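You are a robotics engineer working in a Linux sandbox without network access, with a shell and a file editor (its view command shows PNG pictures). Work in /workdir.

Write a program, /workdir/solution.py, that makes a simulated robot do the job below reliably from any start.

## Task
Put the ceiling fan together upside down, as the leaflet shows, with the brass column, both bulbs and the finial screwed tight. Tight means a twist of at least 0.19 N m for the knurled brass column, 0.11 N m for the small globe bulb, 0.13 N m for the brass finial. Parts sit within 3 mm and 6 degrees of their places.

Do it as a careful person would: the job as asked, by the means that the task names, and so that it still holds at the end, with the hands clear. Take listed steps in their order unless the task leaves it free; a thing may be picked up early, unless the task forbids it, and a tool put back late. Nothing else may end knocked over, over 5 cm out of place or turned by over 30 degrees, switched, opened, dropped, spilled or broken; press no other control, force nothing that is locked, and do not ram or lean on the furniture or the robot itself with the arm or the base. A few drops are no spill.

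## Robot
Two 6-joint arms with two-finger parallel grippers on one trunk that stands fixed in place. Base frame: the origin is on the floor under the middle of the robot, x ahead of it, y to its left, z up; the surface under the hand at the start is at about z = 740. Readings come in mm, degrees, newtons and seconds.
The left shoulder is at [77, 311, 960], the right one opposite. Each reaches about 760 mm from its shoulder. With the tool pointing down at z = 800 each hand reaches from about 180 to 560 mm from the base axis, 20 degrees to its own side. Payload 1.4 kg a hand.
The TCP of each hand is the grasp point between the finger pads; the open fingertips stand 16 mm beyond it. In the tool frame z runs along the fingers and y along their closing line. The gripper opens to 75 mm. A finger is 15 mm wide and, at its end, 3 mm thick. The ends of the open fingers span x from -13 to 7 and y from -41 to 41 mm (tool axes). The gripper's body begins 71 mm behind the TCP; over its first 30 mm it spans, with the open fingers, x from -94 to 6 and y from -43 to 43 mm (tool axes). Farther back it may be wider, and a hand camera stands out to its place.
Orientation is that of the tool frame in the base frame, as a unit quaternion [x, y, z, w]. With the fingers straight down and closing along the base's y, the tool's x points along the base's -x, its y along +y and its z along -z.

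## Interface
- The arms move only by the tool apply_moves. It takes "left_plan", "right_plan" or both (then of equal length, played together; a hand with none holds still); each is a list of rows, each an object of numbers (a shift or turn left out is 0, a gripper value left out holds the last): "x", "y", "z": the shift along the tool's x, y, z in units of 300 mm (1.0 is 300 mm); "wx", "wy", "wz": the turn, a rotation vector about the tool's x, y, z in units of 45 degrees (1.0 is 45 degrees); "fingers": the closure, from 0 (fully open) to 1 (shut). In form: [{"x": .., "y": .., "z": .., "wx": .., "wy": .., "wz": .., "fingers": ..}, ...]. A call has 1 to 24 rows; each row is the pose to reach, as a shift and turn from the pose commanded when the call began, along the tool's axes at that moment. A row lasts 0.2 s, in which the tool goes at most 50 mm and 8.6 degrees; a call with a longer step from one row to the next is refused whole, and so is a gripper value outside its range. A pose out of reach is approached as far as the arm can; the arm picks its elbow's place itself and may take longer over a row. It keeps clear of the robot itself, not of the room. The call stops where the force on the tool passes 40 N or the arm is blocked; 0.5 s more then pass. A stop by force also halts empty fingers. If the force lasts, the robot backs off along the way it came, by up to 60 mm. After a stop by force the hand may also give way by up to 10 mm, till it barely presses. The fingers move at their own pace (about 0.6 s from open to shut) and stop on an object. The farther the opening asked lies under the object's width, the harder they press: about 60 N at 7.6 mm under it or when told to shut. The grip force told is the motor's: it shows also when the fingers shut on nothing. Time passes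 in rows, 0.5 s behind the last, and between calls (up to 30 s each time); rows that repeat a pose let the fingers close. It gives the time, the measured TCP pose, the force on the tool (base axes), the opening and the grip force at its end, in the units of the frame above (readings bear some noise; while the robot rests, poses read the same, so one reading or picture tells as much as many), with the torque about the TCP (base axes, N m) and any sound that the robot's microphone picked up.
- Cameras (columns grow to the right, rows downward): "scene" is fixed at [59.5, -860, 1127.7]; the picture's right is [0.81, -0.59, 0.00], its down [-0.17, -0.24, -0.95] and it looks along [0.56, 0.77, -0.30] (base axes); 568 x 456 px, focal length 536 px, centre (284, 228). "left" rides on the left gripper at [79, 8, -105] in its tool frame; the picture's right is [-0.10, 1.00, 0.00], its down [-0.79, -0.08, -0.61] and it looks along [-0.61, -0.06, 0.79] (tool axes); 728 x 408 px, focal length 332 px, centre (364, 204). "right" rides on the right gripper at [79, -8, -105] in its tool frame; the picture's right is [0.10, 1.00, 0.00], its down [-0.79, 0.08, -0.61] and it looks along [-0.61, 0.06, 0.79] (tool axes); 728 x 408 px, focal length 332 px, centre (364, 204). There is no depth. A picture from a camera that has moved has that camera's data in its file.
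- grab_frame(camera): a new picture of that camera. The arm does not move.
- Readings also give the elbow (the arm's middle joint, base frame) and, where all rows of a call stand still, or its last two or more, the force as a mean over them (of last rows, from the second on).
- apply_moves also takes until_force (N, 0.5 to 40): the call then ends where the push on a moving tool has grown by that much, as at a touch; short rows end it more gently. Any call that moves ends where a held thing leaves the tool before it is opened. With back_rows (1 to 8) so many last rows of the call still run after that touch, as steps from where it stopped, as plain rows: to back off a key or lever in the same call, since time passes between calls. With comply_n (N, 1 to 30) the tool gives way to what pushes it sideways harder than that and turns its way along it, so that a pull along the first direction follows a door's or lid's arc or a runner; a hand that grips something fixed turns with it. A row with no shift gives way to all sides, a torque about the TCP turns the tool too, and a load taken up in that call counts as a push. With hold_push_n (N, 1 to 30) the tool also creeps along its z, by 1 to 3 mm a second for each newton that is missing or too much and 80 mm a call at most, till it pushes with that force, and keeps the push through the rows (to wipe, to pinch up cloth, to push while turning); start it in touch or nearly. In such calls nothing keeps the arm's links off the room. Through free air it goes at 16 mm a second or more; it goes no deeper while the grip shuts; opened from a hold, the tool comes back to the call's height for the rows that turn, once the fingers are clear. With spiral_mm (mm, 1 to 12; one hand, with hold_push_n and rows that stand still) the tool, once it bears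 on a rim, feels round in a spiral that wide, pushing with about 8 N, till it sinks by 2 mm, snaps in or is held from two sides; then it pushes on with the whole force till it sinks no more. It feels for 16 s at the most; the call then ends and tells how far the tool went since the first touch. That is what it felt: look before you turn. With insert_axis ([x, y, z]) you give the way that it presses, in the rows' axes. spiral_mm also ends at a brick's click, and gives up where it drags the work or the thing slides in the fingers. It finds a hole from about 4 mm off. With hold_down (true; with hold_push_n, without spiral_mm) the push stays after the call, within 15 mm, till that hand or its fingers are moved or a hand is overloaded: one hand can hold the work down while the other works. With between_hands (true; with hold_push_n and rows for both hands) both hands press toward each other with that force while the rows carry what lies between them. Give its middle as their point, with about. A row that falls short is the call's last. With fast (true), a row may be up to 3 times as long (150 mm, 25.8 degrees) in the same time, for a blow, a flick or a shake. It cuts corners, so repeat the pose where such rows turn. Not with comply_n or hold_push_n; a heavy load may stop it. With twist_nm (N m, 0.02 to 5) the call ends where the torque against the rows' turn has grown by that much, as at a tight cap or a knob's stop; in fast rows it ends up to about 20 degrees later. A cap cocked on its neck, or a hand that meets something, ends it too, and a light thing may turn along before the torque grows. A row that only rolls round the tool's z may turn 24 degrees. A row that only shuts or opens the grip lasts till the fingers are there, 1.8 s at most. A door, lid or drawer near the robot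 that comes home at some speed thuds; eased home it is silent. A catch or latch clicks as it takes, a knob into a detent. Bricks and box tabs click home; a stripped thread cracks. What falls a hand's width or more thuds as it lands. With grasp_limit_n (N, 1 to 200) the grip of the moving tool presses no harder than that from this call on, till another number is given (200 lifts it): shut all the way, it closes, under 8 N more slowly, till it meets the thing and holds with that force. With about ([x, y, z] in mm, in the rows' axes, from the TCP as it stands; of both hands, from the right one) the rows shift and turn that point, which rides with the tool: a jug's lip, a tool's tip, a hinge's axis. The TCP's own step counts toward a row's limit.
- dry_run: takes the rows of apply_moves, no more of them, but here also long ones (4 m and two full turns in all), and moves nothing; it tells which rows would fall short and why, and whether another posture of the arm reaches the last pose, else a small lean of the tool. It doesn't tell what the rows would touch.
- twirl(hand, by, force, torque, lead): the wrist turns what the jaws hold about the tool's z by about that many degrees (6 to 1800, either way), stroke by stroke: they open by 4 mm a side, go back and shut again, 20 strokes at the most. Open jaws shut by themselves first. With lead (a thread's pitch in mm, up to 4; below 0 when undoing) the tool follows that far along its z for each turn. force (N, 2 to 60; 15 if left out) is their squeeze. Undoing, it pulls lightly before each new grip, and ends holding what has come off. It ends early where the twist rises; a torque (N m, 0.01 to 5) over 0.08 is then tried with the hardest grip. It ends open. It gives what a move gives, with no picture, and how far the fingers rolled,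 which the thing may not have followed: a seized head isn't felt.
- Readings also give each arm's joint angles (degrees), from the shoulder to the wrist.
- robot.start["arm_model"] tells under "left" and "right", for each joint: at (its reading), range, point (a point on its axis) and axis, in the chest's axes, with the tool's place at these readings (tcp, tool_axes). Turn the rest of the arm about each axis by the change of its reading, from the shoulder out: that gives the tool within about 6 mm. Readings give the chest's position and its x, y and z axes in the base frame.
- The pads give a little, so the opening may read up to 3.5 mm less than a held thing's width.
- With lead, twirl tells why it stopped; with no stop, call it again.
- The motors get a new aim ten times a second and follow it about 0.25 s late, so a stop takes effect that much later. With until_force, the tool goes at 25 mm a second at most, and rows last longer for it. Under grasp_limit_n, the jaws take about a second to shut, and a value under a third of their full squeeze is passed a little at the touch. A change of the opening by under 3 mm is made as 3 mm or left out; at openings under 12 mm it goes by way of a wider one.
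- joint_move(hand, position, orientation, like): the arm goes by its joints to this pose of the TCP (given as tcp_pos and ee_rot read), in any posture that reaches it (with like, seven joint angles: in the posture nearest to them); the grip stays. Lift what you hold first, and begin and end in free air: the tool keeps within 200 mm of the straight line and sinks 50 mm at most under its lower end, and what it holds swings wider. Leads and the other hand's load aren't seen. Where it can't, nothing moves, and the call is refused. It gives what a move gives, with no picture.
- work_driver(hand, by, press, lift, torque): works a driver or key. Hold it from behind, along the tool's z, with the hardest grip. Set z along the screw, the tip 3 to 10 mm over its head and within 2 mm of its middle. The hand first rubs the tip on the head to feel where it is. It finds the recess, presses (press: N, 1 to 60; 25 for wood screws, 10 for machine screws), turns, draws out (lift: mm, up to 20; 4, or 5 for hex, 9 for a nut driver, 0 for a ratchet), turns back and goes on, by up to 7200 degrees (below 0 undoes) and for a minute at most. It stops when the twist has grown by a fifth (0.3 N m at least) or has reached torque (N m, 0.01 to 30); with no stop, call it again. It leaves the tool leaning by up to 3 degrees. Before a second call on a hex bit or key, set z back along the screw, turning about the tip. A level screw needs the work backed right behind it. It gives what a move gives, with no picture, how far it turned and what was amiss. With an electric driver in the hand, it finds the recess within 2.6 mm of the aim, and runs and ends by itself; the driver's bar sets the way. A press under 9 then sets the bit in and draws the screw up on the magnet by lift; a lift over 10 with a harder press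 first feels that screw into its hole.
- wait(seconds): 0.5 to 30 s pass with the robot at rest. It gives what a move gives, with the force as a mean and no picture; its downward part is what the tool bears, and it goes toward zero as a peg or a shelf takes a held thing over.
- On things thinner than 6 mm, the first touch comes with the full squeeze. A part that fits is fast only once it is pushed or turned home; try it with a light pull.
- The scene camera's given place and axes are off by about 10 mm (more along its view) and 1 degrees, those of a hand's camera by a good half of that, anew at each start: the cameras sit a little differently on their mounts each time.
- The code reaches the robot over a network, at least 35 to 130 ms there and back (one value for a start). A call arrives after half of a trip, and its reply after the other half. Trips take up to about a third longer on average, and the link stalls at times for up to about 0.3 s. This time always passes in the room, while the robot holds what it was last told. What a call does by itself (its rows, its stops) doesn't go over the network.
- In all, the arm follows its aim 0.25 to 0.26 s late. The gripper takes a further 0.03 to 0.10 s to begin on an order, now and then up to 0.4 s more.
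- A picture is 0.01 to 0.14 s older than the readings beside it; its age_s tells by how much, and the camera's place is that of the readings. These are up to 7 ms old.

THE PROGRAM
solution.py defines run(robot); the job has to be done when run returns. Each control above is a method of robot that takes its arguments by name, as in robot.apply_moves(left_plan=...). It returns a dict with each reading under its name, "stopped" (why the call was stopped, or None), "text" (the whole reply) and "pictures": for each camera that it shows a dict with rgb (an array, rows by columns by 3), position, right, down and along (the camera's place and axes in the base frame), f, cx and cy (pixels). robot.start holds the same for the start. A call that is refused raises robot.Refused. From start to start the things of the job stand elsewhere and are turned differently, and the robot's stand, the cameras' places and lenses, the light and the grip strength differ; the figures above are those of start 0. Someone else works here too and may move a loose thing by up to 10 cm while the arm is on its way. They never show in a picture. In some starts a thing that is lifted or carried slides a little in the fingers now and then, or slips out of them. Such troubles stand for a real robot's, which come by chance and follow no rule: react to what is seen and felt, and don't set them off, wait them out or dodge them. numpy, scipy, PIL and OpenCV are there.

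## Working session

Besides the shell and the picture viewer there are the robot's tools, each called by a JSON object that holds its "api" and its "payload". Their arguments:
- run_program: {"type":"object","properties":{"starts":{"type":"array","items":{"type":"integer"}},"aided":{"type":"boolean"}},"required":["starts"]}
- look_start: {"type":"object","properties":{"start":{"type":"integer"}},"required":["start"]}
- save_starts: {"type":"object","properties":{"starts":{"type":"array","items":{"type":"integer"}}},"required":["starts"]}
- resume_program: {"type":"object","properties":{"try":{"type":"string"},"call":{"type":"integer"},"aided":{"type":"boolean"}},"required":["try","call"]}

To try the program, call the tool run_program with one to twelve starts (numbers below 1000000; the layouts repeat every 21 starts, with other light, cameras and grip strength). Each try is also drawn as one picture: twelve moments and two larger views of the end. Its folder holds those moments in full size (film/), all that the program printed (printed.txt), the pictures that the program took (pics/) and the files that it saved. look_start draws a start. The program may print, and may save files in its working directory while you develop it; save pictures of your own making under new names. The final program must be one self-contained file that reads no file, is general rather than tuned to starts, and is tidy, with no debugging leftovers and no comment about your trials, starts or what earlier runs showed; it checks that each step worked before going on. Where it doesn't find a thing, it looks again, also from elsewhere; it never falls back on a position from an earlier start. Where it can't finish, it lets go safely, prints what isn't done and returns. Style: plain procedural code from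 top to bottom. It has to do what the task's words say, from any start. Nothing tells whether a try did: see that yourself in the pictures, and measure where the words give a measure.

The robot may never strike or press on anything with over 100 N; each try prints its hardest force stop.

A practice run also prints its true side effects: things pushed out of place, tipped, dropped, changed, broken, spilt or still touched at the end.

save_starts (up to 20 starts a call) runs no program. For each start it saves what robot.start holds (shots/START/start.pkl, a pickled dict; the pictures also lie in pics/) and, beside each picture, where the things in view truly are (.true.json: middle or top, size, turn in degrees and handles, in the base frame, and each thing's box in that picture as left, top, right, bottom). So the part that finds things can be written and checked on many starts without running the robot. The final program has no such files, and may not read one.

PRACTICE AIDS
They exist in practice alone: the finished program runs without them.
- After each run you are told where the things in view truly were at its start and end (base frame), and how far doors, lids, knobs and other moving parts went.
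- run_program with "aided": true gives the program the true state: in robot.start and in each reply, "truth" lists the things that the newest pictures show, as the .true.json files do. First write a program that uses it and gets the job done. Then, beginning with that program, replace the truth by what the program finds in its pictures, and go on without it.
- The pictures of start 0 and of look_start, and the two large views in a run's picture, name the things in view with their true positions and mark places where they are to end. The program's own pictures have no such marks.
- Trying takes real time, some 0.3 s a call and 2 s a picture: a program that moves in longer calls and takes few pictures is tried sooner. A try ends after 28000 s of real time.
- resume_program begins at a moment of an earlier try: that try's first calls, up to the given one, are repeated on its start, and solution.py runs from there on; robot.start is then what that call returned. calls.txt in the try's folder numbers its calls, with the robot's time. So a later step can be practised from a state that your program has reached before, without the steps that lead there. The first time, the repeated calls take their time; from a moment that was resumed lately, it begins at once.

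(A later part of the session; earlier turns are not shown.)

```bash
cd /workdir; cat src/j_plan.py src/z_run.py
```

```text
# ---------------------------------------------------------------- choosing grasps and places
# A grasp is a pose of the tool in the part's frame. For each kind: the point gripped, where that lies between the
# pads, the part's width there, the squeeze, the step between like grasps round it, and the hand's pitches, best first.
# A seat is a place in the fan: its height on the part that carries it, how far above that the hole is entered,
# how deep the part then sinks freely, how far above it the way down begins, the point of the part that enters,
# how far off that may be, and the play of the seated part.
# A thread has its tight twist, the squeeze and the greatest step of turn for that, how far above the grip's point
# it is tightened, how far below that it is rolled, and how far one rolling sinks it.

def grip(point, pad, width, opening, squeeze, step, pitches):
    return SimpleNamespace(point=point, pad=np.array(pad), width=width, opening=opening, squeeze=squeeze,
                           step=step, pitches=pitches)


def seat(carrier, height, entry, depth, above, tip, slack, play):
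    return SimpleNamespace(carrier=carrier, height=height, entry=entry, depth=depth, above=above, tip=tip * Z,
                           slack=slack, play=np.repeat(play, [2, 1, 2, 1]))


def thread(tight, squeeze, step, above, below, advance):
    return SimpleNamespace(tight=tight, squeeze=squeeze, step=step, above=above, below=below, advance=advance)


GRIPS = dict(motor=grip(125 * Z, (-4, 0, 3), 12, 40, 200, 90, (44, 52, 36, 60)),
             paddle=grip(32 * X + 8 * Z, (-3, 0, 6), 17, 38, 200, 180, (-12, -16, -8, -20, -4, 0, 6, 13, 20)),
             cover=grip(26 * Z, (-3, 0, 6), 54, 72, 60, 15, (48, 54, 42, 36, 60)),
             pan=grip(18.5 * Z, (-3, 0, 5), 32, 48, 60, 90, (48, 52, 44, 56, 38)),
             column=grip(34 * Z, (-3, 0, 8), 24, 46, 60, 15, (48, 54, 42, 60, 66, 72, 78)),
             bulb=grip(38.6 * Z, (-2, 0, 4), 32, 46, 40, 15, (58, 64, 52, 70, 46)),
             shade=grip(99.5 * Z, (-1, 0, 8), 38, 60, 60, 15, (60, 64, 56, 68, 50, 72, 76)),
             washer=grip(8.8 * Z, (0, 0, 11), 34, 52, 30, 15, (46, 50, 42, 38)),
             finial=grip(11 * Z, (-1, 0, 9), 24, 42, 40, 15, (68, 62, 74, 56, 50)))
SEATS = dict(paddle=seat("motor", SOCKET_TOP + 0.8, 20.2, 20, 45, -21, 0.7, (2, 3, 2.5, 3)),
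             cover=seat("motor", COLLAR_TOP, 71.4, 71, 100, 0, 1.5, (1, 0.4, 0.3, 1)),
             pan=seat("motor", 134.4, 37.6, 37, 65, 0, 0.8, (0.3, 0.4, 0.4, 2)),
             column=seat("motor", 160.3, 11.7, 2.2, 40, 0, 0.8, (0.4, 1, 0.5, 1)),
             bulb=seat("pan", 11.2, 13.2, 6.6, 38, 1, 1, (0.6, 1.5, 1, 1)),
             shade=seat("column", -22.8, 36, 36, 140, 88, 0.5, (0.4, 0.7, 1.5, 1)),
             washer=seat("column", 81.3, 19.6, 19, 45, 0, 0.7, (0.8, 0.7, 1, 1)),
             finial=seat("column", 90.2, 10.7, 4, 35, 0, 0.8, (0.4, 1, 1, 1)))
THREADS = dict(column=thread(0.19, 200, 8, 0, 9, 1.1), bulb=thread(0.11, 45, 3, 0, 8, 1.8),
               finial=thread(0.13, 200, 8, 3.5, 2, 0.9))
ORDER = ["paddle 1", "paddle 2", "paddle 3", "paddle 4", "cover", "pan", "column", "bulb 1", "bulb 2", "shade",
         "washer", "finial"]
LIFTS = np.array([0, 25, 55])
STROKE = 21.0                           # how far a finger slides along a part that it rolls
SWING = 22.0                            # how far a hand swings round a part that it grips and turns
SITE = np.array([478, 0, FELT])         # where both arms can work round the fan's axis


def is_round(name):
    return GRIPS[kind_of(name)].step < 90


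def level(name):
    """Turns a round part's frame about its axis, so that its x points down, or ahead if it stands."""
    axes = pose_of_frame(name)[:3, :3]
    if is_round(name):
        parent, pose = job.frames[name]
        job.frames[name] = (parent, pose @ spin(Z, heading((X if axes[2, 2] > 0.9 else -Z) @ axes)))


def as_gripped(name, pose):
    """The pose in which a part is gripped. As they shut, the jaws can roll a paddle that lies aslant a little way."""
    roll = np.clip(np.degrees(np.arctan2(pose[2, 1], pose[2, 2])), -11, 11)
    return pose @ spin(X, -roll, GRIPS["paddle"].point) if kind_of(name) == "paddle" else pose


def fitting_grasps(name):
    """The grasps with which a part can be put into the fan, and the merit of each."""
    own = GRIPS[kind_of(name)]
    yaw, rank = (a.ravel() for a in np.meshgrid(np.arange(0, 360, own.step), range(len(own.pitches))))
    return tool_pose(own.point, yaw, np.array(own.pitches)[rank]) @ shift(-own.pad), 0.88 ** rank


def moving_grasps(name):
    """The grasps with which a part can be moved to another spot, and the merit of each."""
    own, pose, (grasps, merit) = GRIPS[kind_of(name)], pose_of_frame(name), fitting_grasps(name)
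    if name == "pan":
        shallow = tool_pose(own.point, np.arange(0, 360, own.step), 54) @ shift(-own.pad - 7 * Z)
        return np.vstack([grasps, shallow]), np.r_[merit, np.full(len(shallow), 0.2)]
    if not is_round(name):
        return grasps, merit
    hands = [(pitch, 0, own.pad, 1) for pitch in (0, 15, 30, 42, 50)]
    if kind_of(name) == "bulb":
        hands += [(pitch, roll, np.array([3, 0, depth]), 0.65 - depth / 30) for depth in (6, 9, 12)
                  for pitch, roll in ((51, 0), (54, 0), (57, 25), (57, -25), (59, 33), (59, -33), (61, 38), (61, -38))]
    grasps, merits = [grasps], [0.8 * merit]
    for pitch, roll, pad, worth in hands:
        tools = tool_pose(apply(pose, own.point), heading(pose[:3, 1]) + np.arange(0, 360, 10), pitch)
        more = inv(pose) @ tools @ spin(Z, roll) @ shift(-pad)
        askew = np.degrees(np.arcsin(np.abs(more[:, 2, 1]).clip(0, 1)))
        keep = askew < (70 if kind_of(name) == "bulb" else 12)
        grasps.append(more[keep])
        merits.append(worth * np.interp(askew[keep], [0, 30, 45, 55, 70], [1, 0.75, 0.3, 0.06, 0.01]))
    return np.vstack(grasps), np.concatenate(merits)


def retreat(tools):
    """The way along which a tool comes to a grasp and leaves it."""
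    return unit(Z - 0.7 * tools[..., :3, 2])


def grasp_comfort(hand, name, pose, grasps, scene=None):
    """How well the open hand gets to each grasp of a part at this pose.

    A straight wrist, a bent elbow and level jaws are best, and a grasp that has not been missed before.
    """
    tools, scene = as_gripped(name, pose) @ grasps, scene_of([name]) if scene is None else scene
    stages, angles = shift(np.multiply.outer(LIFTS, retreat(tools))) @ tools, angles_for(hand, tools)
    merit = (1 - np.abs(angles[:, 4:]).sum(1) / 500) * ((angles[:, 2] - 25) / 13).clip(0, 1) ** 2 * (1 - np.abs(tools[:, 2, 1]))
    for missed in job.missed:
        merit[length(six_of(inv(missed) @ tools)) < 9] *= 0.3
    return merit * comfort(hand, stages, scene, [body_of(name, pose)], GRIPS[kind_of(name)].opening)


def comfort_at_fan(hand, name, stages):
    fan = ["motor", *job.done]
    return comfort(hand, stages, scene_of([name, *fan]), [body_of(part) for part in fan], GRIPS[kind_of(name)].width + 12)


def seat_poses(name):
    """The poses in which a part may sit in its seat, in the base frame."""
    carrier, pose = job.seats[name]
    return pose_of_frame(carrier) @ pose @ spin(Z, np.arange(0, 360, dict(paddle=360, pan=180).get(kind_of(name), 10)))


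def seating_stages(name, poses):
    """The poses that a part passes through on its way into a seat, from the last to the first."""
    own = SEATS[kind_of(name)]
    steps = shift(np.outer([own.entry - own.depth, own.entry, own.above + 10], Z))
    steps = [steps[0] @ spin(Z, -SWING), *steps] if kind_of(name) in THREADS else steps
    return np.array([poses @ step for step in steps])


def best_seat_pose(hand, name, grasp):
    """The comfort and the pose of the best way to seat a part that is held with this grasp."""
    poses = seat_poses(name)
    wrist = np.abs(joint_angles(hand, poses @ grasp)[:, 4:]).sum(1)
    scores = comfort_at_fan(hand, name, seating_stages(name, poses) @ grasp) * (1 - wrist / 400)
    return scores.max(), poses[scores.argmax()]


def best_fitting_grasp(name):
    """The score, hand and grasp with which a part is best taken from where it is and seated."""
    level(name)
    grasps, merit = fitting_grasps(name)
    best = (0, None, None)
    for hand in HANDS:
        scores = merit * grasp_comfort(hand, name, pose_of_frame(name), grasps)
        for k in np.argsort(-scores)[:12]:
            if scores[k] > best[0]:
                found = (scores[k] * best_seat_pose(hand, name, grasps[k])[0], hand, grasps[k])
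                best = max(best, found, key=lambda plan: plan[0])
    return best


def fan_at(pose, paddles=(-125, -35, 55, 145)):
    """The motor with paddles in these sockets, as a scene."""
    sockets = spin(Z, list(paddles)) @ shift(SOCKET_AT, 0, SOCKET_TOP) if len(paddles) else []
    return [(SHAPES["motor"], pose)] + [(SHAPES["paddle"], pose @ socket) for socket in sockets]


def swept_by_fan():
    """What the motor and its paddles will yet pass through, as a scene."""
    if all(name in job.done for name in ORDER[:4]):
        return []
    way = [body for pose in straight(pose_of_frame("motor"), job.site, 25) for body in fan_at(pose, ())]
    return way + fan_at(job.site, (-150, -137, -125, *range(-95, 146, 15)))


def later_comfort(name, pose):
    """How well a part at this pose can be taken when its turn comes."""
    gone = ["motor", *ORDER[:ORDER.index(name) + 1]]
    scene = scene_of([name]) if kind_of(name) == "paddle" else scene_of(gone) + fan_at(job.site)
    grasps, merit = fitting_grasps(name)
    return max((merit * grasp_comfort(hand, name, pose, grasps, scene)).max() for hand in HANDS)


def gap_of(name, poses, scene, reach):
    return gaps(apply(np.reshape(poses, (-1, 4, 4)), skin_of(SHAPES[kind_of(name)])), scene, reach)


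def free_poses(hand, name):
    """Poses in which a part could be laid on the felt near an arm, those with most room round the grip first."""
    board, skin_points = pose_of_frame("board"), skin_of(SHAPES[kind_of(name)])
    size = 25 if kind_of(name) == "paddle" else length(skin_points[:, :2]).max()
    rests = [shift(-apply(rest, GRIPS[kind_of(name)].point) * [1, 1, 0]) @ rest for rest, _ in RESTS[kind_of(name)][:2]]
    spots = apply(board, grid(200 - size, 480 - size, 20))
    out = length((spots - SHOULDERS[hand])[:, :2])
    able = (out > 270) & (out < 480 + 2 * size) & (length(spots - apply(pose_of_frame(name), middle_of(name))) > 30)
    spots, out = spots[able], out[able]
    scene = scene_of([name]) + swept_by_fan() + job.shunned
    room = gaps(spots[:, None] + np.outer([8, 22, 50, 85], Z), scene, size + 60) - size
    poses = []
    for _ in range(14 if kind_of(name) == "paddle" else 8):
        if room.max(initial=0) > 15:
            k = np.argmax(np.where(room > 15, room - np.abs(out - 380) / 8, -np.inf))
            yaws = heading(spots[k] - SHOULDERS[hand]) + np.array([0, 30, -30, 60, -60, 90, -90, 135, -135, 180])
            poses += [pose for rest in rests for pose in shift(spots[k]) @ spin(Z, yaws) @ rest]
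            room[length(spots - spots[k]) < 45] = 0
    return [pose for pose in poses if (np.abs(apply(inv(board) @ pose, skin_points)[:, :2]) < [240, 515]).all()
            and gap_of(name, pose, scene, 10) >= 10]


def best_move(name, hands, grasps, merits):
    """The score, hand, grasp and new pose with which a part is best laid down for later.

    The merits tell for each hand how good each grasp is to begin with.
    """
    best = (0, None, None, None)
    for hand, merit in zip(hands, merits):
        good = np.argsort(-merit)[:16]
        for pose in free_poses(hand, name) if merit.max() > best[0] else []:
            scores = merit[good] * grasp_comfort(hand, name, pose, grasps[good])
            if scores.max() > best[0]:
                found = (scores.max() * (0.02 + later_comfort(name, pose)), hand, grasps[good[scores.argmax()]], pose)
                best = max(best, found, key=lambda plan: plan[0])
            if best[0] > 0.5 * merit.max():
                break
    return best


def choose_site():
    """Where to stand the motor: near the best spot and, if it can be, clear of the other parts."""
    spots = SITE + grid(45, 30, 3)
    costs = length(spots - SITE)
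    costs[length(spots - apply(pose_of_frame("board"), DOWEL)) < 88] = np.inf
    for name in NAMES[1:]:
        costs += 12 * (gap_of(name, shift(-spots) @ pose_of_frame(name), fan_at(np.eye(4), ()), 20) < 9)
    job.site = shift(spots[costs.argmin()])


def best_stand(name, nominal):
    """The motor's pose, near the nominal one, in which a paddle is best put into its socket."""
    shifts, turns = grid(36, 36, 12), np.arange(-12, 13, 4)
    poses = (shift(shifts)[:, None] @ nominal @ spin(Z, turns)).reshape(-1, 4, 4)
    scores, (grasps, merit) = np.zeros(len(poses)), fitting_grasps(name)
    stages = shift(np.outer([0, SEATS["paddle"].above + 10], Z))[:, None] @ poses @ job.seats[name][1]
    for hand in HANDS:
        ease = leeway(angles_for(hand, stages[:, :, None] @ grasps)).min(0).clip(0, 14)
        scores = np.maximum(scores, (ease * merit * grasp_comfort(hand, name, pose_of_frame(name), grasps)).max(1))
    scores = (scores + 0.01) * (1 - length(shifts)[:, None] / 150 - np.abs(turns) / 100).ravel()
    scores[length(poses[:, :3, 3] - apply(pose_of_frame("board"), DOWEL)) < 88] = 0
    others = [part for part in NAMES[1:] if is_loose(part) and part != name]
    sockets = [heading(job.seats[part][1][:3, 3]) for part in job.done]
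    for k in np.argsort(-scores)[:40]:
        way = [body for pose in straight(pose_of_frame("motor"), poses[k], 20) for body in fan_at(pose, sockets)]
        way += fan_at(poses[k], [heading(job.seats[name][1][:3, 3])])
        if all(gap_of(part, pose_of_frame(part), way, 10) > 6 for part in others):
            return poses[k]
    return nominal


def best_shove(goal):
    """The hand and the grasp that take the motor farthest toward a pose, and how far along the way that is."""
    now, (grasps, merit) = pose_of_frame("motor"), fitting_grasps("motor")
    way, best = straight(now, goal, 12), (0, None, None, None)
    for hand in HANDS:
        scores = merit * grasp_comfort(hand, "motor", now, grasps)
        eased = np.minimum.accumulate(leeway(angles_for(hand, way[:, None] @ grasps)), 0) > 6
        gains = eased.mean(0) ** 2 * np.sqrt(scores)
        k = gains.argmax()
        if gains[k] > best[0]:
            best = (gains[k], hand, grasps[k], way[eased[:, k].sum() - 1])
    return best[1:]


def best_turning_grasp(name):
    """The hand and the grasp that have most room to roll a part down its thread, and the grasp to tighten it."""
    own, (grasps, merit) = THREADS[kind_of(name)], fitting_grasps(name)
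    grasps = shift(own.above * Z) @ grasps
    ahead = shift(unit(grasps[:, :3, 2] * [1, 1, 0]) * STROKE - own.below * Z)
    best = (0, None, None, None)
    for hand in HANDS:
        wrist = np.abs(joint_angles(hand, pose_of_frame(name) @ grasps)[:, 4:]).sum(1)
        for back in (0, SWING):
            stages = [pose @ step @ grasps for pose in (pose_of_frame(name), seat_pose(name))
                      for step in (ahead, spin(Z, back), spin(Z, back - SWING))]
            scores = np.sqrt(merit) * comfort_at_fan(hand, name, stages) * (1 - wrist / 250 - back / 200)
            found = (scores.max(), hand, grasps[scores.argmax()], spin(Z, back) @ grasps[scores.argmax()])
            best = max(best, found, key=lambda plan: plan[0])
    if best[1] is None:
        raise Failed("no hand has room to turn the %s" % name)
    return best[1:]


# ---------------------------------------------------------------- the job
# Far sockets are out of reach, so the motor is turned between the paddles. For each paddle in turn:
# how far the motor has been turned by then, and the bearing of its socket.

PADDLE_TURNS = {"paddle 2": (0, -84), "paddle 1": (90, -84), "paddle 3": (78, 84), "paddle 4": (114, -150)}
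LAST_TURN = 139     # brings both lamps within good reach
PATIENCE = 3600     # seconds after which nothing is tried again


def clear_hands():
    """Lays down what the hands hold, and takes them out of the way."""
    for hand in HANDS:
        for name in riders(hand):
            if not grips(hand, name):
                forget(name)
                continue
            rise(hand, Z, 20)
            pose = best_move(name, [hand], inv(job.frames[name][1])[None], [np.ones(1)])[3]
            lay_down(hand, name, job.taken_from if pose is None else pose)
        if job.reply[hand + "_grasp_force"] > 2:
            set_fingers(hand, min(opening_of(hand) + 12, 75))
        if clearance(hand, job.angles[hand], scene_of()) < 12:
            leave(hand)
    for hand in HANDS:
        park(hand)
        scan(hand)


def persist(step, *arguments):
    """Tries a step again and again, clearing the hands in between, till the same thing has gone wrong too often."""
    troubles = []
    while True:
        try:
            if troubles:
                clear_hands()
            return step(*arguments)
        except Failed as trouble:
            troubles.append(str(trouble))
            if troubles.count(str(trouble)) > 4 or len(troubles) > 14 or job.reply["t"] > PATIENCE:
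                raise
            print("Trying again at %.0f s, as %s." % (job.reply["t"], trouble))


def make_ready(name):
    """Moves a part that is in the fan's way, or that could not be taken once the paddles are on."""
    for _ in range(3):
        find(name)
        level(name)
        in_way = gap_of(name, pose_of_frame(name), swept_by_fan(), 10) < 6
        if not in_way and later_comfort(name, pose_of_frame(name)) >= 0.12:
            return
        hand, grasp, pose = plan_move(name)
        if hand is None or not in_way and later_comfort(name, pose) < 0.12:
            return
        take(hand, name, grasp)
        lay_down(hand, name, pose)


def tidy():
    for name in ORDER[4:]:
        persist(make_ready, name)


def choose_seat(name):
    own, bearing = SEATS[kind_of(name)], heading(pose_of_frame("motor")[:3, 0])
    pose = shift(own.height * Z)
    if name == "pan":
        pose = pose @ spin(Z, -90 * round(bearing / 90))
    if kind_of(name) == "bulb":
        side = np.sign(pose_of_frame("pan")[1, 1]) * (1 if name == "bulb 1" else -1)
        pose = pose @ shift(side * LAMP_AT * Y)
    job.seats[name] = (own.carrier, pose)


def is_seated(name):
    """Whether a part is down in its seat, or on its thread."""
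    return (name in job.frames and job.frames[name][0] == job.seats[name][0]
            and (kind_of(name) in THREADS or offset(name)[2] < 2.3))


def put_in(name):
    """Takes a part, if need be by way of a handier spot, and seats it in the fan."""
    score, hand, grasp = best_fitting_grasp(name)
    if score < 0.02:
        move_aside(name)
        score, hand, grasp = best_fitting_grasp(name)
    if hand is None:
        raise Failed("no hand can bring the %s to its seat" % name)
    take(hand, name, grasp)
    score, pose = best_seat_pose(hand, name, inv(job.frames[name][1]))
    if not score:
        raise Failed("the %s sits badly in the hand" % name)
    carry(hand, name, shift(SEATS[kind_of(name)].above * Z) @ pose)
    watch(other_hand(hand), name, pose)
    check_hold(hand, name, other_hand(hand))
    enter(hand, name, pose)
    if kind_of(name) not in THREADS:
        lower(hand, name)
    let_go(hand, name)
    if not is_seated(name):
        raise Failed("the %s sits too high" % name)


def fit_paddle(name, nominal):
    find(name)
    if not is_seated(name):
        shove(best_stand(name, nominal))
        put_in(name)


def fit_paddles():
    choose_site()
    bearing = heading(pose_of_frame("motor")[:3, 0])
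    first = bearing + wrap(PADDLE_TURNS["paddle 2"][1] - 45 - bearing, 90)
    for name, (turned, bearing) in PADDLE_TURNS.items():
        socket = 45 + 90 * round((bearing - first - turned - 45) / 90)
        job.seats[name] = ("motor", spin(Z, socket) @ shift(SOCKET_AT, 0, SEATS["paddle"].height))
        tidy()
        persist(fit_paddle, name, job.site @ spin(Z, first + turned))
        job.done.append(name)
    tidy()
    persist(shove, job.site @ spin(Z, first + LAST_TURN))


def fit_part(name):
    find(name)
    if not is_seated(name):
        put_in(name)
    if kind_of(name) in THREADS:
        screw_tight(name)


def sort_bulbs():
    """Makes the bulb that lies farther to the left the first, which goes into the left lamp."""
    if pose_of_frame("bulb 1")[1, 3] < pose_of_frame("bulb 2")[1, 3]:
        for table in (job.frames, job.slots):
            table["bulb 1"], table["bulb 2"] = table["bulb 2"], table["bulb 1"]


def begin(robot):
    job.robot, job.done, job.shunned, job.seats, job.last_seen, job.aims = robot, [], [], {}, {}, {}
    job.more_lead, job.berth, job.missed = {hand: np.zeros((2, 6)) for hand in HANDS}, 78, []
    begin_tracking(robot.start)
    for hand in HANDS:
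        aim_at_rest(hand)


def run(robot):
    begin(robot)
    try:
        persist(survey)
        for name in NAMES:
            persist(find, name)
        sort_bulbs()
        fit_paddles()
        for name in ORDER[4:]:
            choose_seat(name)
            persist(fit_part, name)
            job.done.append(name)
    except Failed as trouble:
        print("Stopped, as %s. Not done: %s." % (trouble, ", ".join(name for name in ORDER if name not in job.done)))
    try:
        persist(clear_hands)
    except Failed as trouble:
        print("The hands are not clear, as %s." % trouble)
```

```bash
cd /workdir; cat src/l_hand.py src/k_look.py
```

```text
# ---------------------------------------------------------------- taking and laying down

def rise(hand, way, least):
    """Moves the hand along a way, by at least so much and on till it has room."""
    angles = angles_for(hand, shift(np.outer(np.arange(10, 141, 10), way)) @ tool_of(hand))
    room = clearance(hand, angles, scene_of(arm=other_hand(hand)), reach=15)
    blocked = (leeway(angles) < -3) | (room < np.maximum.accumulate(room).clip(0, 8) - 3) & (np.maximum.accumulate(room) > 0)
    scores = np.where(np.maximum.accumulate(blocked), -np.inf, room + np.minimum(np.arange(10, 141, 10), least))
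    follow(hand, angles[:scores.argmax() + 1], 0.35, free=False)


def leave(hand):
    rise(hand, retreat(tool_of(hand)), 50)


def tool_for(name, grasp):
    return as_gripped(name, pose_of_frame(name)) @ grasp


def approach(hand, name, grasp):
    """Brings the open fingers round a part, by way of a close look at it."""
    park(other_hand(hand))
    set_fingers(hand, GRIPS[kind_of(name)].opening)
    tool = tool_for(name, grasp)
    way = retreat(tool)
    travel(hand, angles_for(hand, shift(way * LIFTS[-1]) @ tool))
    scan(hand, name)
    if is_loose(name):
        level(name)
        moved_by, turned_by = length(six_of(inv(tool) @ tool_for(name, grasp)).reshape(2, 3))
        able = moved_by < 3 and turned_by < 6 or grasp_comfort(hand, name, pose_of_frame(name), grasp[None])[0]
        if moved_by > 15 or turned_by > 20 or not able:
            raise Failed("the %s lies otherwise than it seemed" % name)
    for back, pace in [(18, 0.5)] + 3 * [(0, 0.3)]:
        slide(hand, shift(way * back) @ tool_for(name, grasp), pace)
        seen = look(hand, name)
        if is_loose(name) and seen.share < 0.22 and seen.amount > plain_amount(name):
            raise Failed("the %s is not where it was" % name)
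        if length((tool_of(hand) - tool_for(name, grasp))[:3, 3]) < 2.2:
            break


def close_on(hand, name, squeeze=None):
    """Shuts the fingers on a part and returns its pose in the hand."""
    own = GRIPS[kind_of(name)]
    set_fingers(hand, 0, squeeze or own.squeeze)
    if not grips(hand, name):
        raise Failed("the fingers did not get the %s" % name)
    hold = inv(tool_of(hand)) @ as_gripped(name, pose_of_frame(name))
    return shift(-apply(hold, own.point) * Y) @ hold


def take(hand, name, grasp):
    """Picks a part up. The grasp counts as missed till it has worked."""
    job.missed.append(tool_for(name, grasp))
    approach(hand, name, grasp)
    if is_loose(name):
        job.taken_from = pose_of_frame(name)
    attach(name, hand, close_on(hand, name), [1.5, 0.7, 1.5, 2, 3, 2])
    job.missed.pop()
    rise(hand, Z, 40)
    check_hold(hand, name)


def posture_for(hand, name, pose):
    """The angles at which the held part has this pose."""
    return angles_for(hand, pose @ inv(job.frames[name][1]))


def carry(hand, name, pose):
    travel(hand, posture_for(hand, name, pose))
    check_hold(hand, name)


def lay_down(hand, name, pose):
    """Lays the held part on the felt. The fingers stay round it till it has come to rest."""
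    own, goal = GRIPS[kind_of(name)], as_gripped(name, pose)
    carry(hand, name, shift(35 * Z) @ goal)
    slide(hand, shift(6 * Z) @ goal @ inv(job.frames[name][1]), 0.25)
    if apply(pose_of_frame(name) - goal, own.point)[2] > 15:
        job.shunned.append(body_of(name, pose))
        raise Failed("something lies where the %s was to go" % name)
    slide(hand, shift(-1.5 * Z) @ goal @ inv(job.frames[name][1]), 0.25, push=-1.5 * Z, free=False)
    laid = shift(apply(pose_of_frame(name) - goal, own.point) * [1, 1, 0]) @ pose
    set_fingers(hand, own.width + 4)
    attach(name, *resting_place(name, inv(pose_of_frame("board")) @ laid))
    pause(1)
    set_fingers(hand, own.opening)
    look(hand, name)
    leave(hand)
    scan(hand, name)


def plan_move(name):
    """The hand, grasp and new pose with which a loose part is best moved."""
    level(name)
    grasps, merit = moving_grasps(name)
    return best_move(name, HANDS, grasps, [merit * grasp_comfort(hand, name, pose_of_frame(name), grasps) for hand in HANDS])[1:]


def move_aside(name):
    hand, grasp, pose = plan_move(name)
    if hand is None:
        raise Failed("the %s is out of reach" % name)
    take(hand, name, grasp)
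    lay_down(hand, name, pose)


def miss_of_motor(goal):
    """The shift, and the turn in degrees, that would bring the motor to a pose."""
    now = pose_of_frame("motor")
    return (goal - now)[:2, 3], turn_of(goal @ inv(now))[2]


def drag(hand, hold, pose, effort):
    """Pulls the gripped motor toward a pose and notes where it has got to, also if a jerk has stopped the arm."""
    way, angle = miss_of_motor(pose)
    push = effort * unit(np.r_[way, 0.8 * angle]) * [7.5, 7.5, 0.28]
    with suppress(Failed):
        slide(hand, pose @ inv(hold), 0.35, push=np.r_[push[:2], 8], twist=push[2], free=False)
    with suppress(Failed):
        follow(hand, angles_for(hand, [shift((pose @ inv(hold) - tool_of(hand))[2, 3] * Z) @ tool_of(hand)]), free=False)
    now = inv(pose_of_frame("board")) @ tool_of(hand) @ hold
    attach("motor", "board", shift(now[:3, 3] * [1, 1, 0]) @ spin(Z, heading(now[:3, 0])), [5, 5, 0.2, 0.1, 0.1, 4])
    look(hand)


def shove(goal):
    """Slides and turns the motor to a pose by its spindle, taking some of its weight."""
    for tries in range(4):
        way, angle = miss_of_motor(goal)
        if length(way) < 12 + 4 * tries and abs(angle) < 5 + 1.5 * tries:
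            return
        hand, grasp, pose = best_shove(goal)
        if hand is None:
            break
        approach(hand, "motor", grasp)
        hold = close_on(hand, "motor")
        for effort in (0.9, 1, 1.2, 1.4):
            way, angle = miss_of_motor(pose)
            if length(way) < 9 and abs(angle) < 4 or not grips(hand, "motor"):
                break
            drag(hand, hold, pose, effort)
        set_fingers(hand, GRIPS["motor"].opening)
        loosen("motor", [1.5, 1.5, 0, 0, 0, 1.5])
        leave(hand)
        scan(hand)
    else:
        way, angle = miss_of_motor(goal)
        if length(way) < 25 and abs(angle) < 11:
            return
    raise Failed("the motor can't be brought into place")


# ---------------------------------------------------------------- seating a part

def seat_pose(name):
    """The part's seat, turned as the part now is, as far as it may be."""
    carrier, pose = job.seats[name]
    pose = pose_of_frame(carrier) @ pose
    turned = heading((inv(pose) @ pose_of_frame(name))[:3, 0])
    return pose @ spin(Z, turned if is_round(name) else turned - wrap(turned, 180))


def offset(name):
    """Where a part's tip is from its place in the seat, and how the part is turned from that."""
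    pose, now, tip = seat_pose(name), pose_of_frame(name), SEATS[kind_of(name)].tip
    return np.r_[apply(now, tip) - apply(pose, tip), turn_of(now @ inv(pose))]


def tip_rates(hand, name, angles):
    """How the held part's tip moves with each joint, in mm a degree."""
    links = true_links(hand, angles)
    tip = apply(links[6] @ job.frames[name][1], SEATS[kind_of(name)].tip)
    return np.radians(np.cross(joint_axes(links), tip - links[:6, :3, 3])).T


def look_twice(hand, name):
    """Looks at the held part with the hand's own camera, and then from the side with the other one."""
    look(hand, name)
    check_hold(hand, name, other_hand(hand))


def hover_posture(hand, name):
    """The posture from which the shoulder alone brings the part down into the mouth of its seat."""
    angles = posture_for(hand, name, shift(SEATS[kind_of(name)].entry * Z) @ seat_pose(name))
    angles[1] += 7 / tip_rates(hand, name, angles)[2, 1]
    return angles


def line_up(hand, name, farther):
    """Brings the part just over the mouth of its seat: first with all joints, then finely with the wrist."""
    own = SEATS[kind_of(name)]
    slide(hand, true_links(hand, hover_posture(hand, name) - [0.3, 0.6, 0.6, 0.7, 0.6, 0.6])[6], 0.3)
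    look_twice(hand, name)
    for _ in range(4):
        goal = hover_posture(hand, name)
        settle(hand, goal)
        errors = job.angles[hand] - goal
        miss = tip_rates(hand, name, goal) @ errors
        if length(miss[:2]) < 2.5 and abs(miss[2]) < 3 and np.abs(errors).max() < 0.7:
            break
    look_twice(hand, name)
    for _ in range(10):
        rates = tip_rates(hand, name, job.angles[hand])
        aim = own.entry * Z + farther * unit(-rates[:, 3] * [1, 1, 0])
        trim = np.linalg.solve(rates[:, [1, 3, 4]], aim - offset(name)[:3])[1:]
        misses = (rates[:2, 3:5] - np.outer(rates[:2, 1], rates[2, 3:5]) / rates[2, 1]) * trim
        if length(misses.sum(1)) < own.slack:
            break
        settle(hand, job.angles[hand] + np.r_[0, 0, 0, trim, 0], 3 + np.flatnonzero(length(misses.T) > 0.45 * own.slack))


def sink(hand, name, depth):
    """Lowers the held part with the shoulder alone."""
    rows = 3 + int(abs(depth) / 6)
    change = np.eye(6)[1] * -depth / tip_rates(hand, name, job.angles[hand])[2, 1]
    drive(hand, job.angles[hand] + np.outer(np.arange(1, rows + 1) / rows, change), free=False)


def rub(hand, name):
    """Rubs a part that rests on the rim of its seat from side to side, so that it finds its way in."""
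    rates = tip_rates(hand, name, job.angles[hand])
    out, sweeps = unit(-rates[:, 3] * [1, 1, 0]), np.arange(1, 19) / 3
    way = np.outer(sweeps / 3, out) + np.outer(1.6 * np.arcsin(np.sin(sweeps * np.pi)), np.cross(Z, out)) - 2.5 * Z
    rows = np.tile(job.angles[hand], (len(way), 1))
    rows[:, [1, 3, 4]] += np.linalg.solve(rates[:, [1, 3, 4]], way.T).T
    drive(hand, rows, push=-Z, free=False)


def enter(hand, name, pose):
    """Gets the held part into the mouth of its seat. After misses, it aims a little farther and nearer."""
    own = SEATS[kind_of(name)]
    for farther in (0, 0, 1.5, -1.5, 0, 3, -3):
        line_up(hand, name, farther)
        for _ in range(2):
            sink(hand, name, offset(name)[2] - own.entry + 7)
            if not own.entry - min(own.depth, 5) < offset(name)[2] < own.entry - 2:
                break
        if offset(name)[2] > own.entry - min(own.depth / 2, 3.5):
            rub(hand, name)
        look_twice(hand, name)
        entered = offset(name)[2] < own.entry - min(own.depth - 2.7, 3.5) and length(offset(name)[:2]) < 2 + 2 * own.slack
        if entered and (kind_of(name) not in THREADS or bites(hand, name)):
            return
        slide(hand, shift((own.entry + 14 - offset(name)[2]) * Z) @ tool_of(hand), 0.3, free=False)
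        swing(hand, name, turn_of(pose @ inv(seat_pose(name)))[2])
    raise Failed("the %s won't go in" % name)


def lower(hand, name):
    """Lets an entered part down onto its seat, pressing harder where it catches."""
    push = 1
    while push < 9:
        height = offset(name)[2]
        goal = shift(max(height - 20, -4) * Z) @ seat_pose(name)
        slide(hand, goal @ inv(job.frames[name][1]), 0.15, push=-push * Z, free=False)
        if not 1 < offset(name)[2] < height - 3:
            look_twice(hand, name)
            if offset(name)[2] < 1.5:
                return
            if offset(name)[2] > height - 3:
                push *= 2
    raise Failed("the %s won't go down" % name)


def make_sure(hand, name):
    """Looks whether a part is still in its seat."""
    for _ in range(2):
        seen = look(hand, name)
        if seen.share > 0.25 or seen.amount < plain_amount(name):
            return
        loosen(name, SEATS[kind_of(name)].play + [0, 0, 3, 0, 0, 0])
    forget(name)
    raise Failed("the %s has not stayed in its seat" % name)


def let_go(hand, name):
    """Opens the fingers from a part that the fan now bears, and takes the hand away."""
    carrier = job.seats[name][0]
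    height = max(offset(name)[2], 0) if kind_of(name) in THREADS else 0
    pose = shift(height * Z) @ inv(pose_of_frame(carrier)) @ seat_pose(name)
    set_fingers(hand, GRIPS[kind_of(name)].width + 12)
    attach(name, carrier, pose, SEATS[kind_of(name)].play)
    look(other_hand(hand), name)
    look(hand, name)
    leave(hand)
    look(other_hand(hand), name)
    make_sure(hand, name)


# ---------------------------------------------------------------- looking

def look(hand, *names):
    """Learns from a new picture where the fan and these parts are. Returns the fit of the last one."""
    picture = picture_from(hand)
    return [sight(picture, hand, name) for name in ["motor", "board", *job.done, *names]][-1]


def is_loose(name):
    return name in job.frames and job.frames[name][0] == "board"


def lies_on_its_side(name):
    return is_round(name) and job.frames[name][1][2, 2] < 0.7


def forget(name):
    job.last_seen[name] = apply(pose_of_frame(name), middle_of(name))
    del job.frames[name]


def scan(hand, sought=None):
    """Looks in a new picture for every part, and anew for those that have left their places and for the sought one."""
    picture = picture_from(hand)
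    for name in ["motor", "board", *NAMES[1:]]:
        if name not in job.frames:
            hunt(picture, hand, name)
        elif name == sought and is_loose(name):
            seek(picture, hand, name)
        elif name == "board" or job.frames[name][0] not in HANDS:
            seen = sight(picture, hand, name)
            if is_loose(name) and seen.amount > plain_amount(name):
                if seen.share < 0.25 or seen.share < 0.55 and seen.amount > 35 and lies_on_its_side(name):
                    seek(picture, hand, name)


def turned_about(name, pose):
    """Other poses in which a part may rest with its middle where this pose has it."""
    if not is_round(name):
        return pose @ spin(Z, [-40, -20, 20, 40]) if name == "motor" else []
    turned = np.vstack([spin(Z, list(headings)) @ rest for rest, headings in RESTS[kind_of(name)]])
    return shift(apply(pose - turned, middle_of(name)) * [1, 1, 0]) @ turned


def seek(picture, camera, name):
    """Finds a loose part again, whether or not it has been moved. One that is gone is forgotten."""
    pose, kept = job.frames[name][1], job.cov.copy()
    spread = resting_place(name, pose)[2]
    places = [("board", pose, spread)] + [resting_place(name, other) for other in turned_about(name, pose)]
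    seen = try_places(picture, camera, name, places, favour=0.13)
    if name == "motor":
        if sight(picture, camera, name, 0.5).share < 0.5:
            job.frames[name], job.cov = ("board", pose), kept
        return
    if seen.share < 0.65:
        places = [(*job.frames[name], spread)]
        places += [resting_place(name, other) for other in likely_poses(picture, camera, name)
                   if length(apply(other - pose, middle_of(name))) < 140]
        seen = try_places(picture, camera, name, places, favour=0.13)
    if sight(picture, camera, name, 0.35).share < 0.35 and seen.amount > plain_amount(name):
        job.frames[name] = ("board", pose)
        forget(name)


def park(hand):
    """Takes an arm up beside the body, from where its camera overlooks its side of the board."""
    travel(hand, angles_for(hand, tool_pose(np.array([300, 350, 1020]) * mirror(hand), 0, 10)))


def survey():
    """Looks the board over with both hands."""
    for hand in HANDS:
        for point, yaw, pitch in [((340, 130, 1020), -20, 5), ((500, 230, 1020), -10, 25), ((470, 400, 1000), 10, 20)]:
            travel(hand, angles_for(hand, tool_pose(point * mirror(hand), yaw * mirror(hand)[1], pitch)))
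            scan(hand)
        park(hand)
        scan(hand)


def find(name):
    """Looks closely at one patch of the table after another till a part is found."""
    spots = apply(pose_of_frame("board"), grid(190, 540, 95)) + 12 * Z
    while name not in job.frames and len(spots):
        spot = spots[length(spots - job.last_seen.get(name, SITE)).argmin()]
        spots = spots[length(spots - spot) > 100]
        hand = HANDS[int(spot[1] < 0)]
        park(other_hand(hand))
        angles = viewpoint(hand, spot + grid(40, 40, 40), lambda eyes: unit(eyes - spot)[:, 2] - length(eyes - spot) / 500,
                           scene_of(arm=other_hand(hand)), distances=(250, 320, 400), pitches=(0, 15, 35, 50, 65))
        if angles is not None:
            travel(hand, angles)
            scan(hand)
    if name not in job.frames:
        raise Failed("the %s is nowhere to be seen" % name)


def grips(hand, name):
    """Whether the opening is that of the part's width; a bulb may also be held aslant, by globe and neck."""
    return -5 < job.reply[hand + "_opening"] - GRIPS[kind_of(name)].width < (8 if kind_of(name) == "bulb" else 3.5)


def sight_held(picture, camera, name):
    """Learns how a held part sits in the fingers, where it may have slid."""
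    hand, hold = job.frames[name]
    loosen(name, [0.3, 0.05, 0.3, 0.1, 0.4, 0.1])
    kept, seen = job.cov.copy(), fit(picture, camera, name)
    lower_down = shift(-3 * tool_of(hand)[2, :3] * [1, 0, 1]) @ hold
    slid = try_places(picture, camera, name, [(hand, lower_down, [7, 0.7, 7, 2, 7, 2])])
    if slid.share < max(0.4, seen.share + (0.18 if camera == hand else 0.05)) or slid.amount < 0.7 * seen.amount:
        job.frames[name], job.cov = (hand, hold), kept
    return sight(picture, camera, name)


def check_hold(hand, name, camera=None):
    """Makes sure that the hand still holds the part, and looks at the part and the fan."""
    if not grips(hand, name):
        raise Failed("the %s has left the hand" % name)
    camera = camera or hand
    picture = picture_from(camera)
    for part in ["motor", "board", *job.done]:
        sight(picture, camera, part)
    sight_held(picture, camera, name)


def watch(hand, name, pose):
    """Takes a hand to where its camera sees the other one seat a part at this pose, from the side."""
    holder, own = other_hand(hand), SEATS[kind_of(name)]
    mouth = apply(pose, own.tip) + own.entry * Z
    across = unit(pose_of_frame(holder + " camera")[:3, 3] - mouth)
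    postures = posture_for(holder, name, seating_stages(name, pose)[:-1])
    swept = [body for angles in postures for body in arm_scene(holder, angles)]

    def score(eyes):
        rays = unit(eyes - mouth)
        return -length(eyes - mouth) / 300 - np.abs(rays @ across) - np.abs(rays[:, 2] - 0.25)

    angles = viewpoint(hand, mouth + np.vstack([grid(8, 8, 16), 8 * Z, 16 * Z]), score, scene_of(arm=holder),
                       distances=(190, 215, 250, 320, 400), pitches=(20, 35, 50, 65, 80, 95), swept=swept)
    if angles is not None:
        travel(hand, angles)
```

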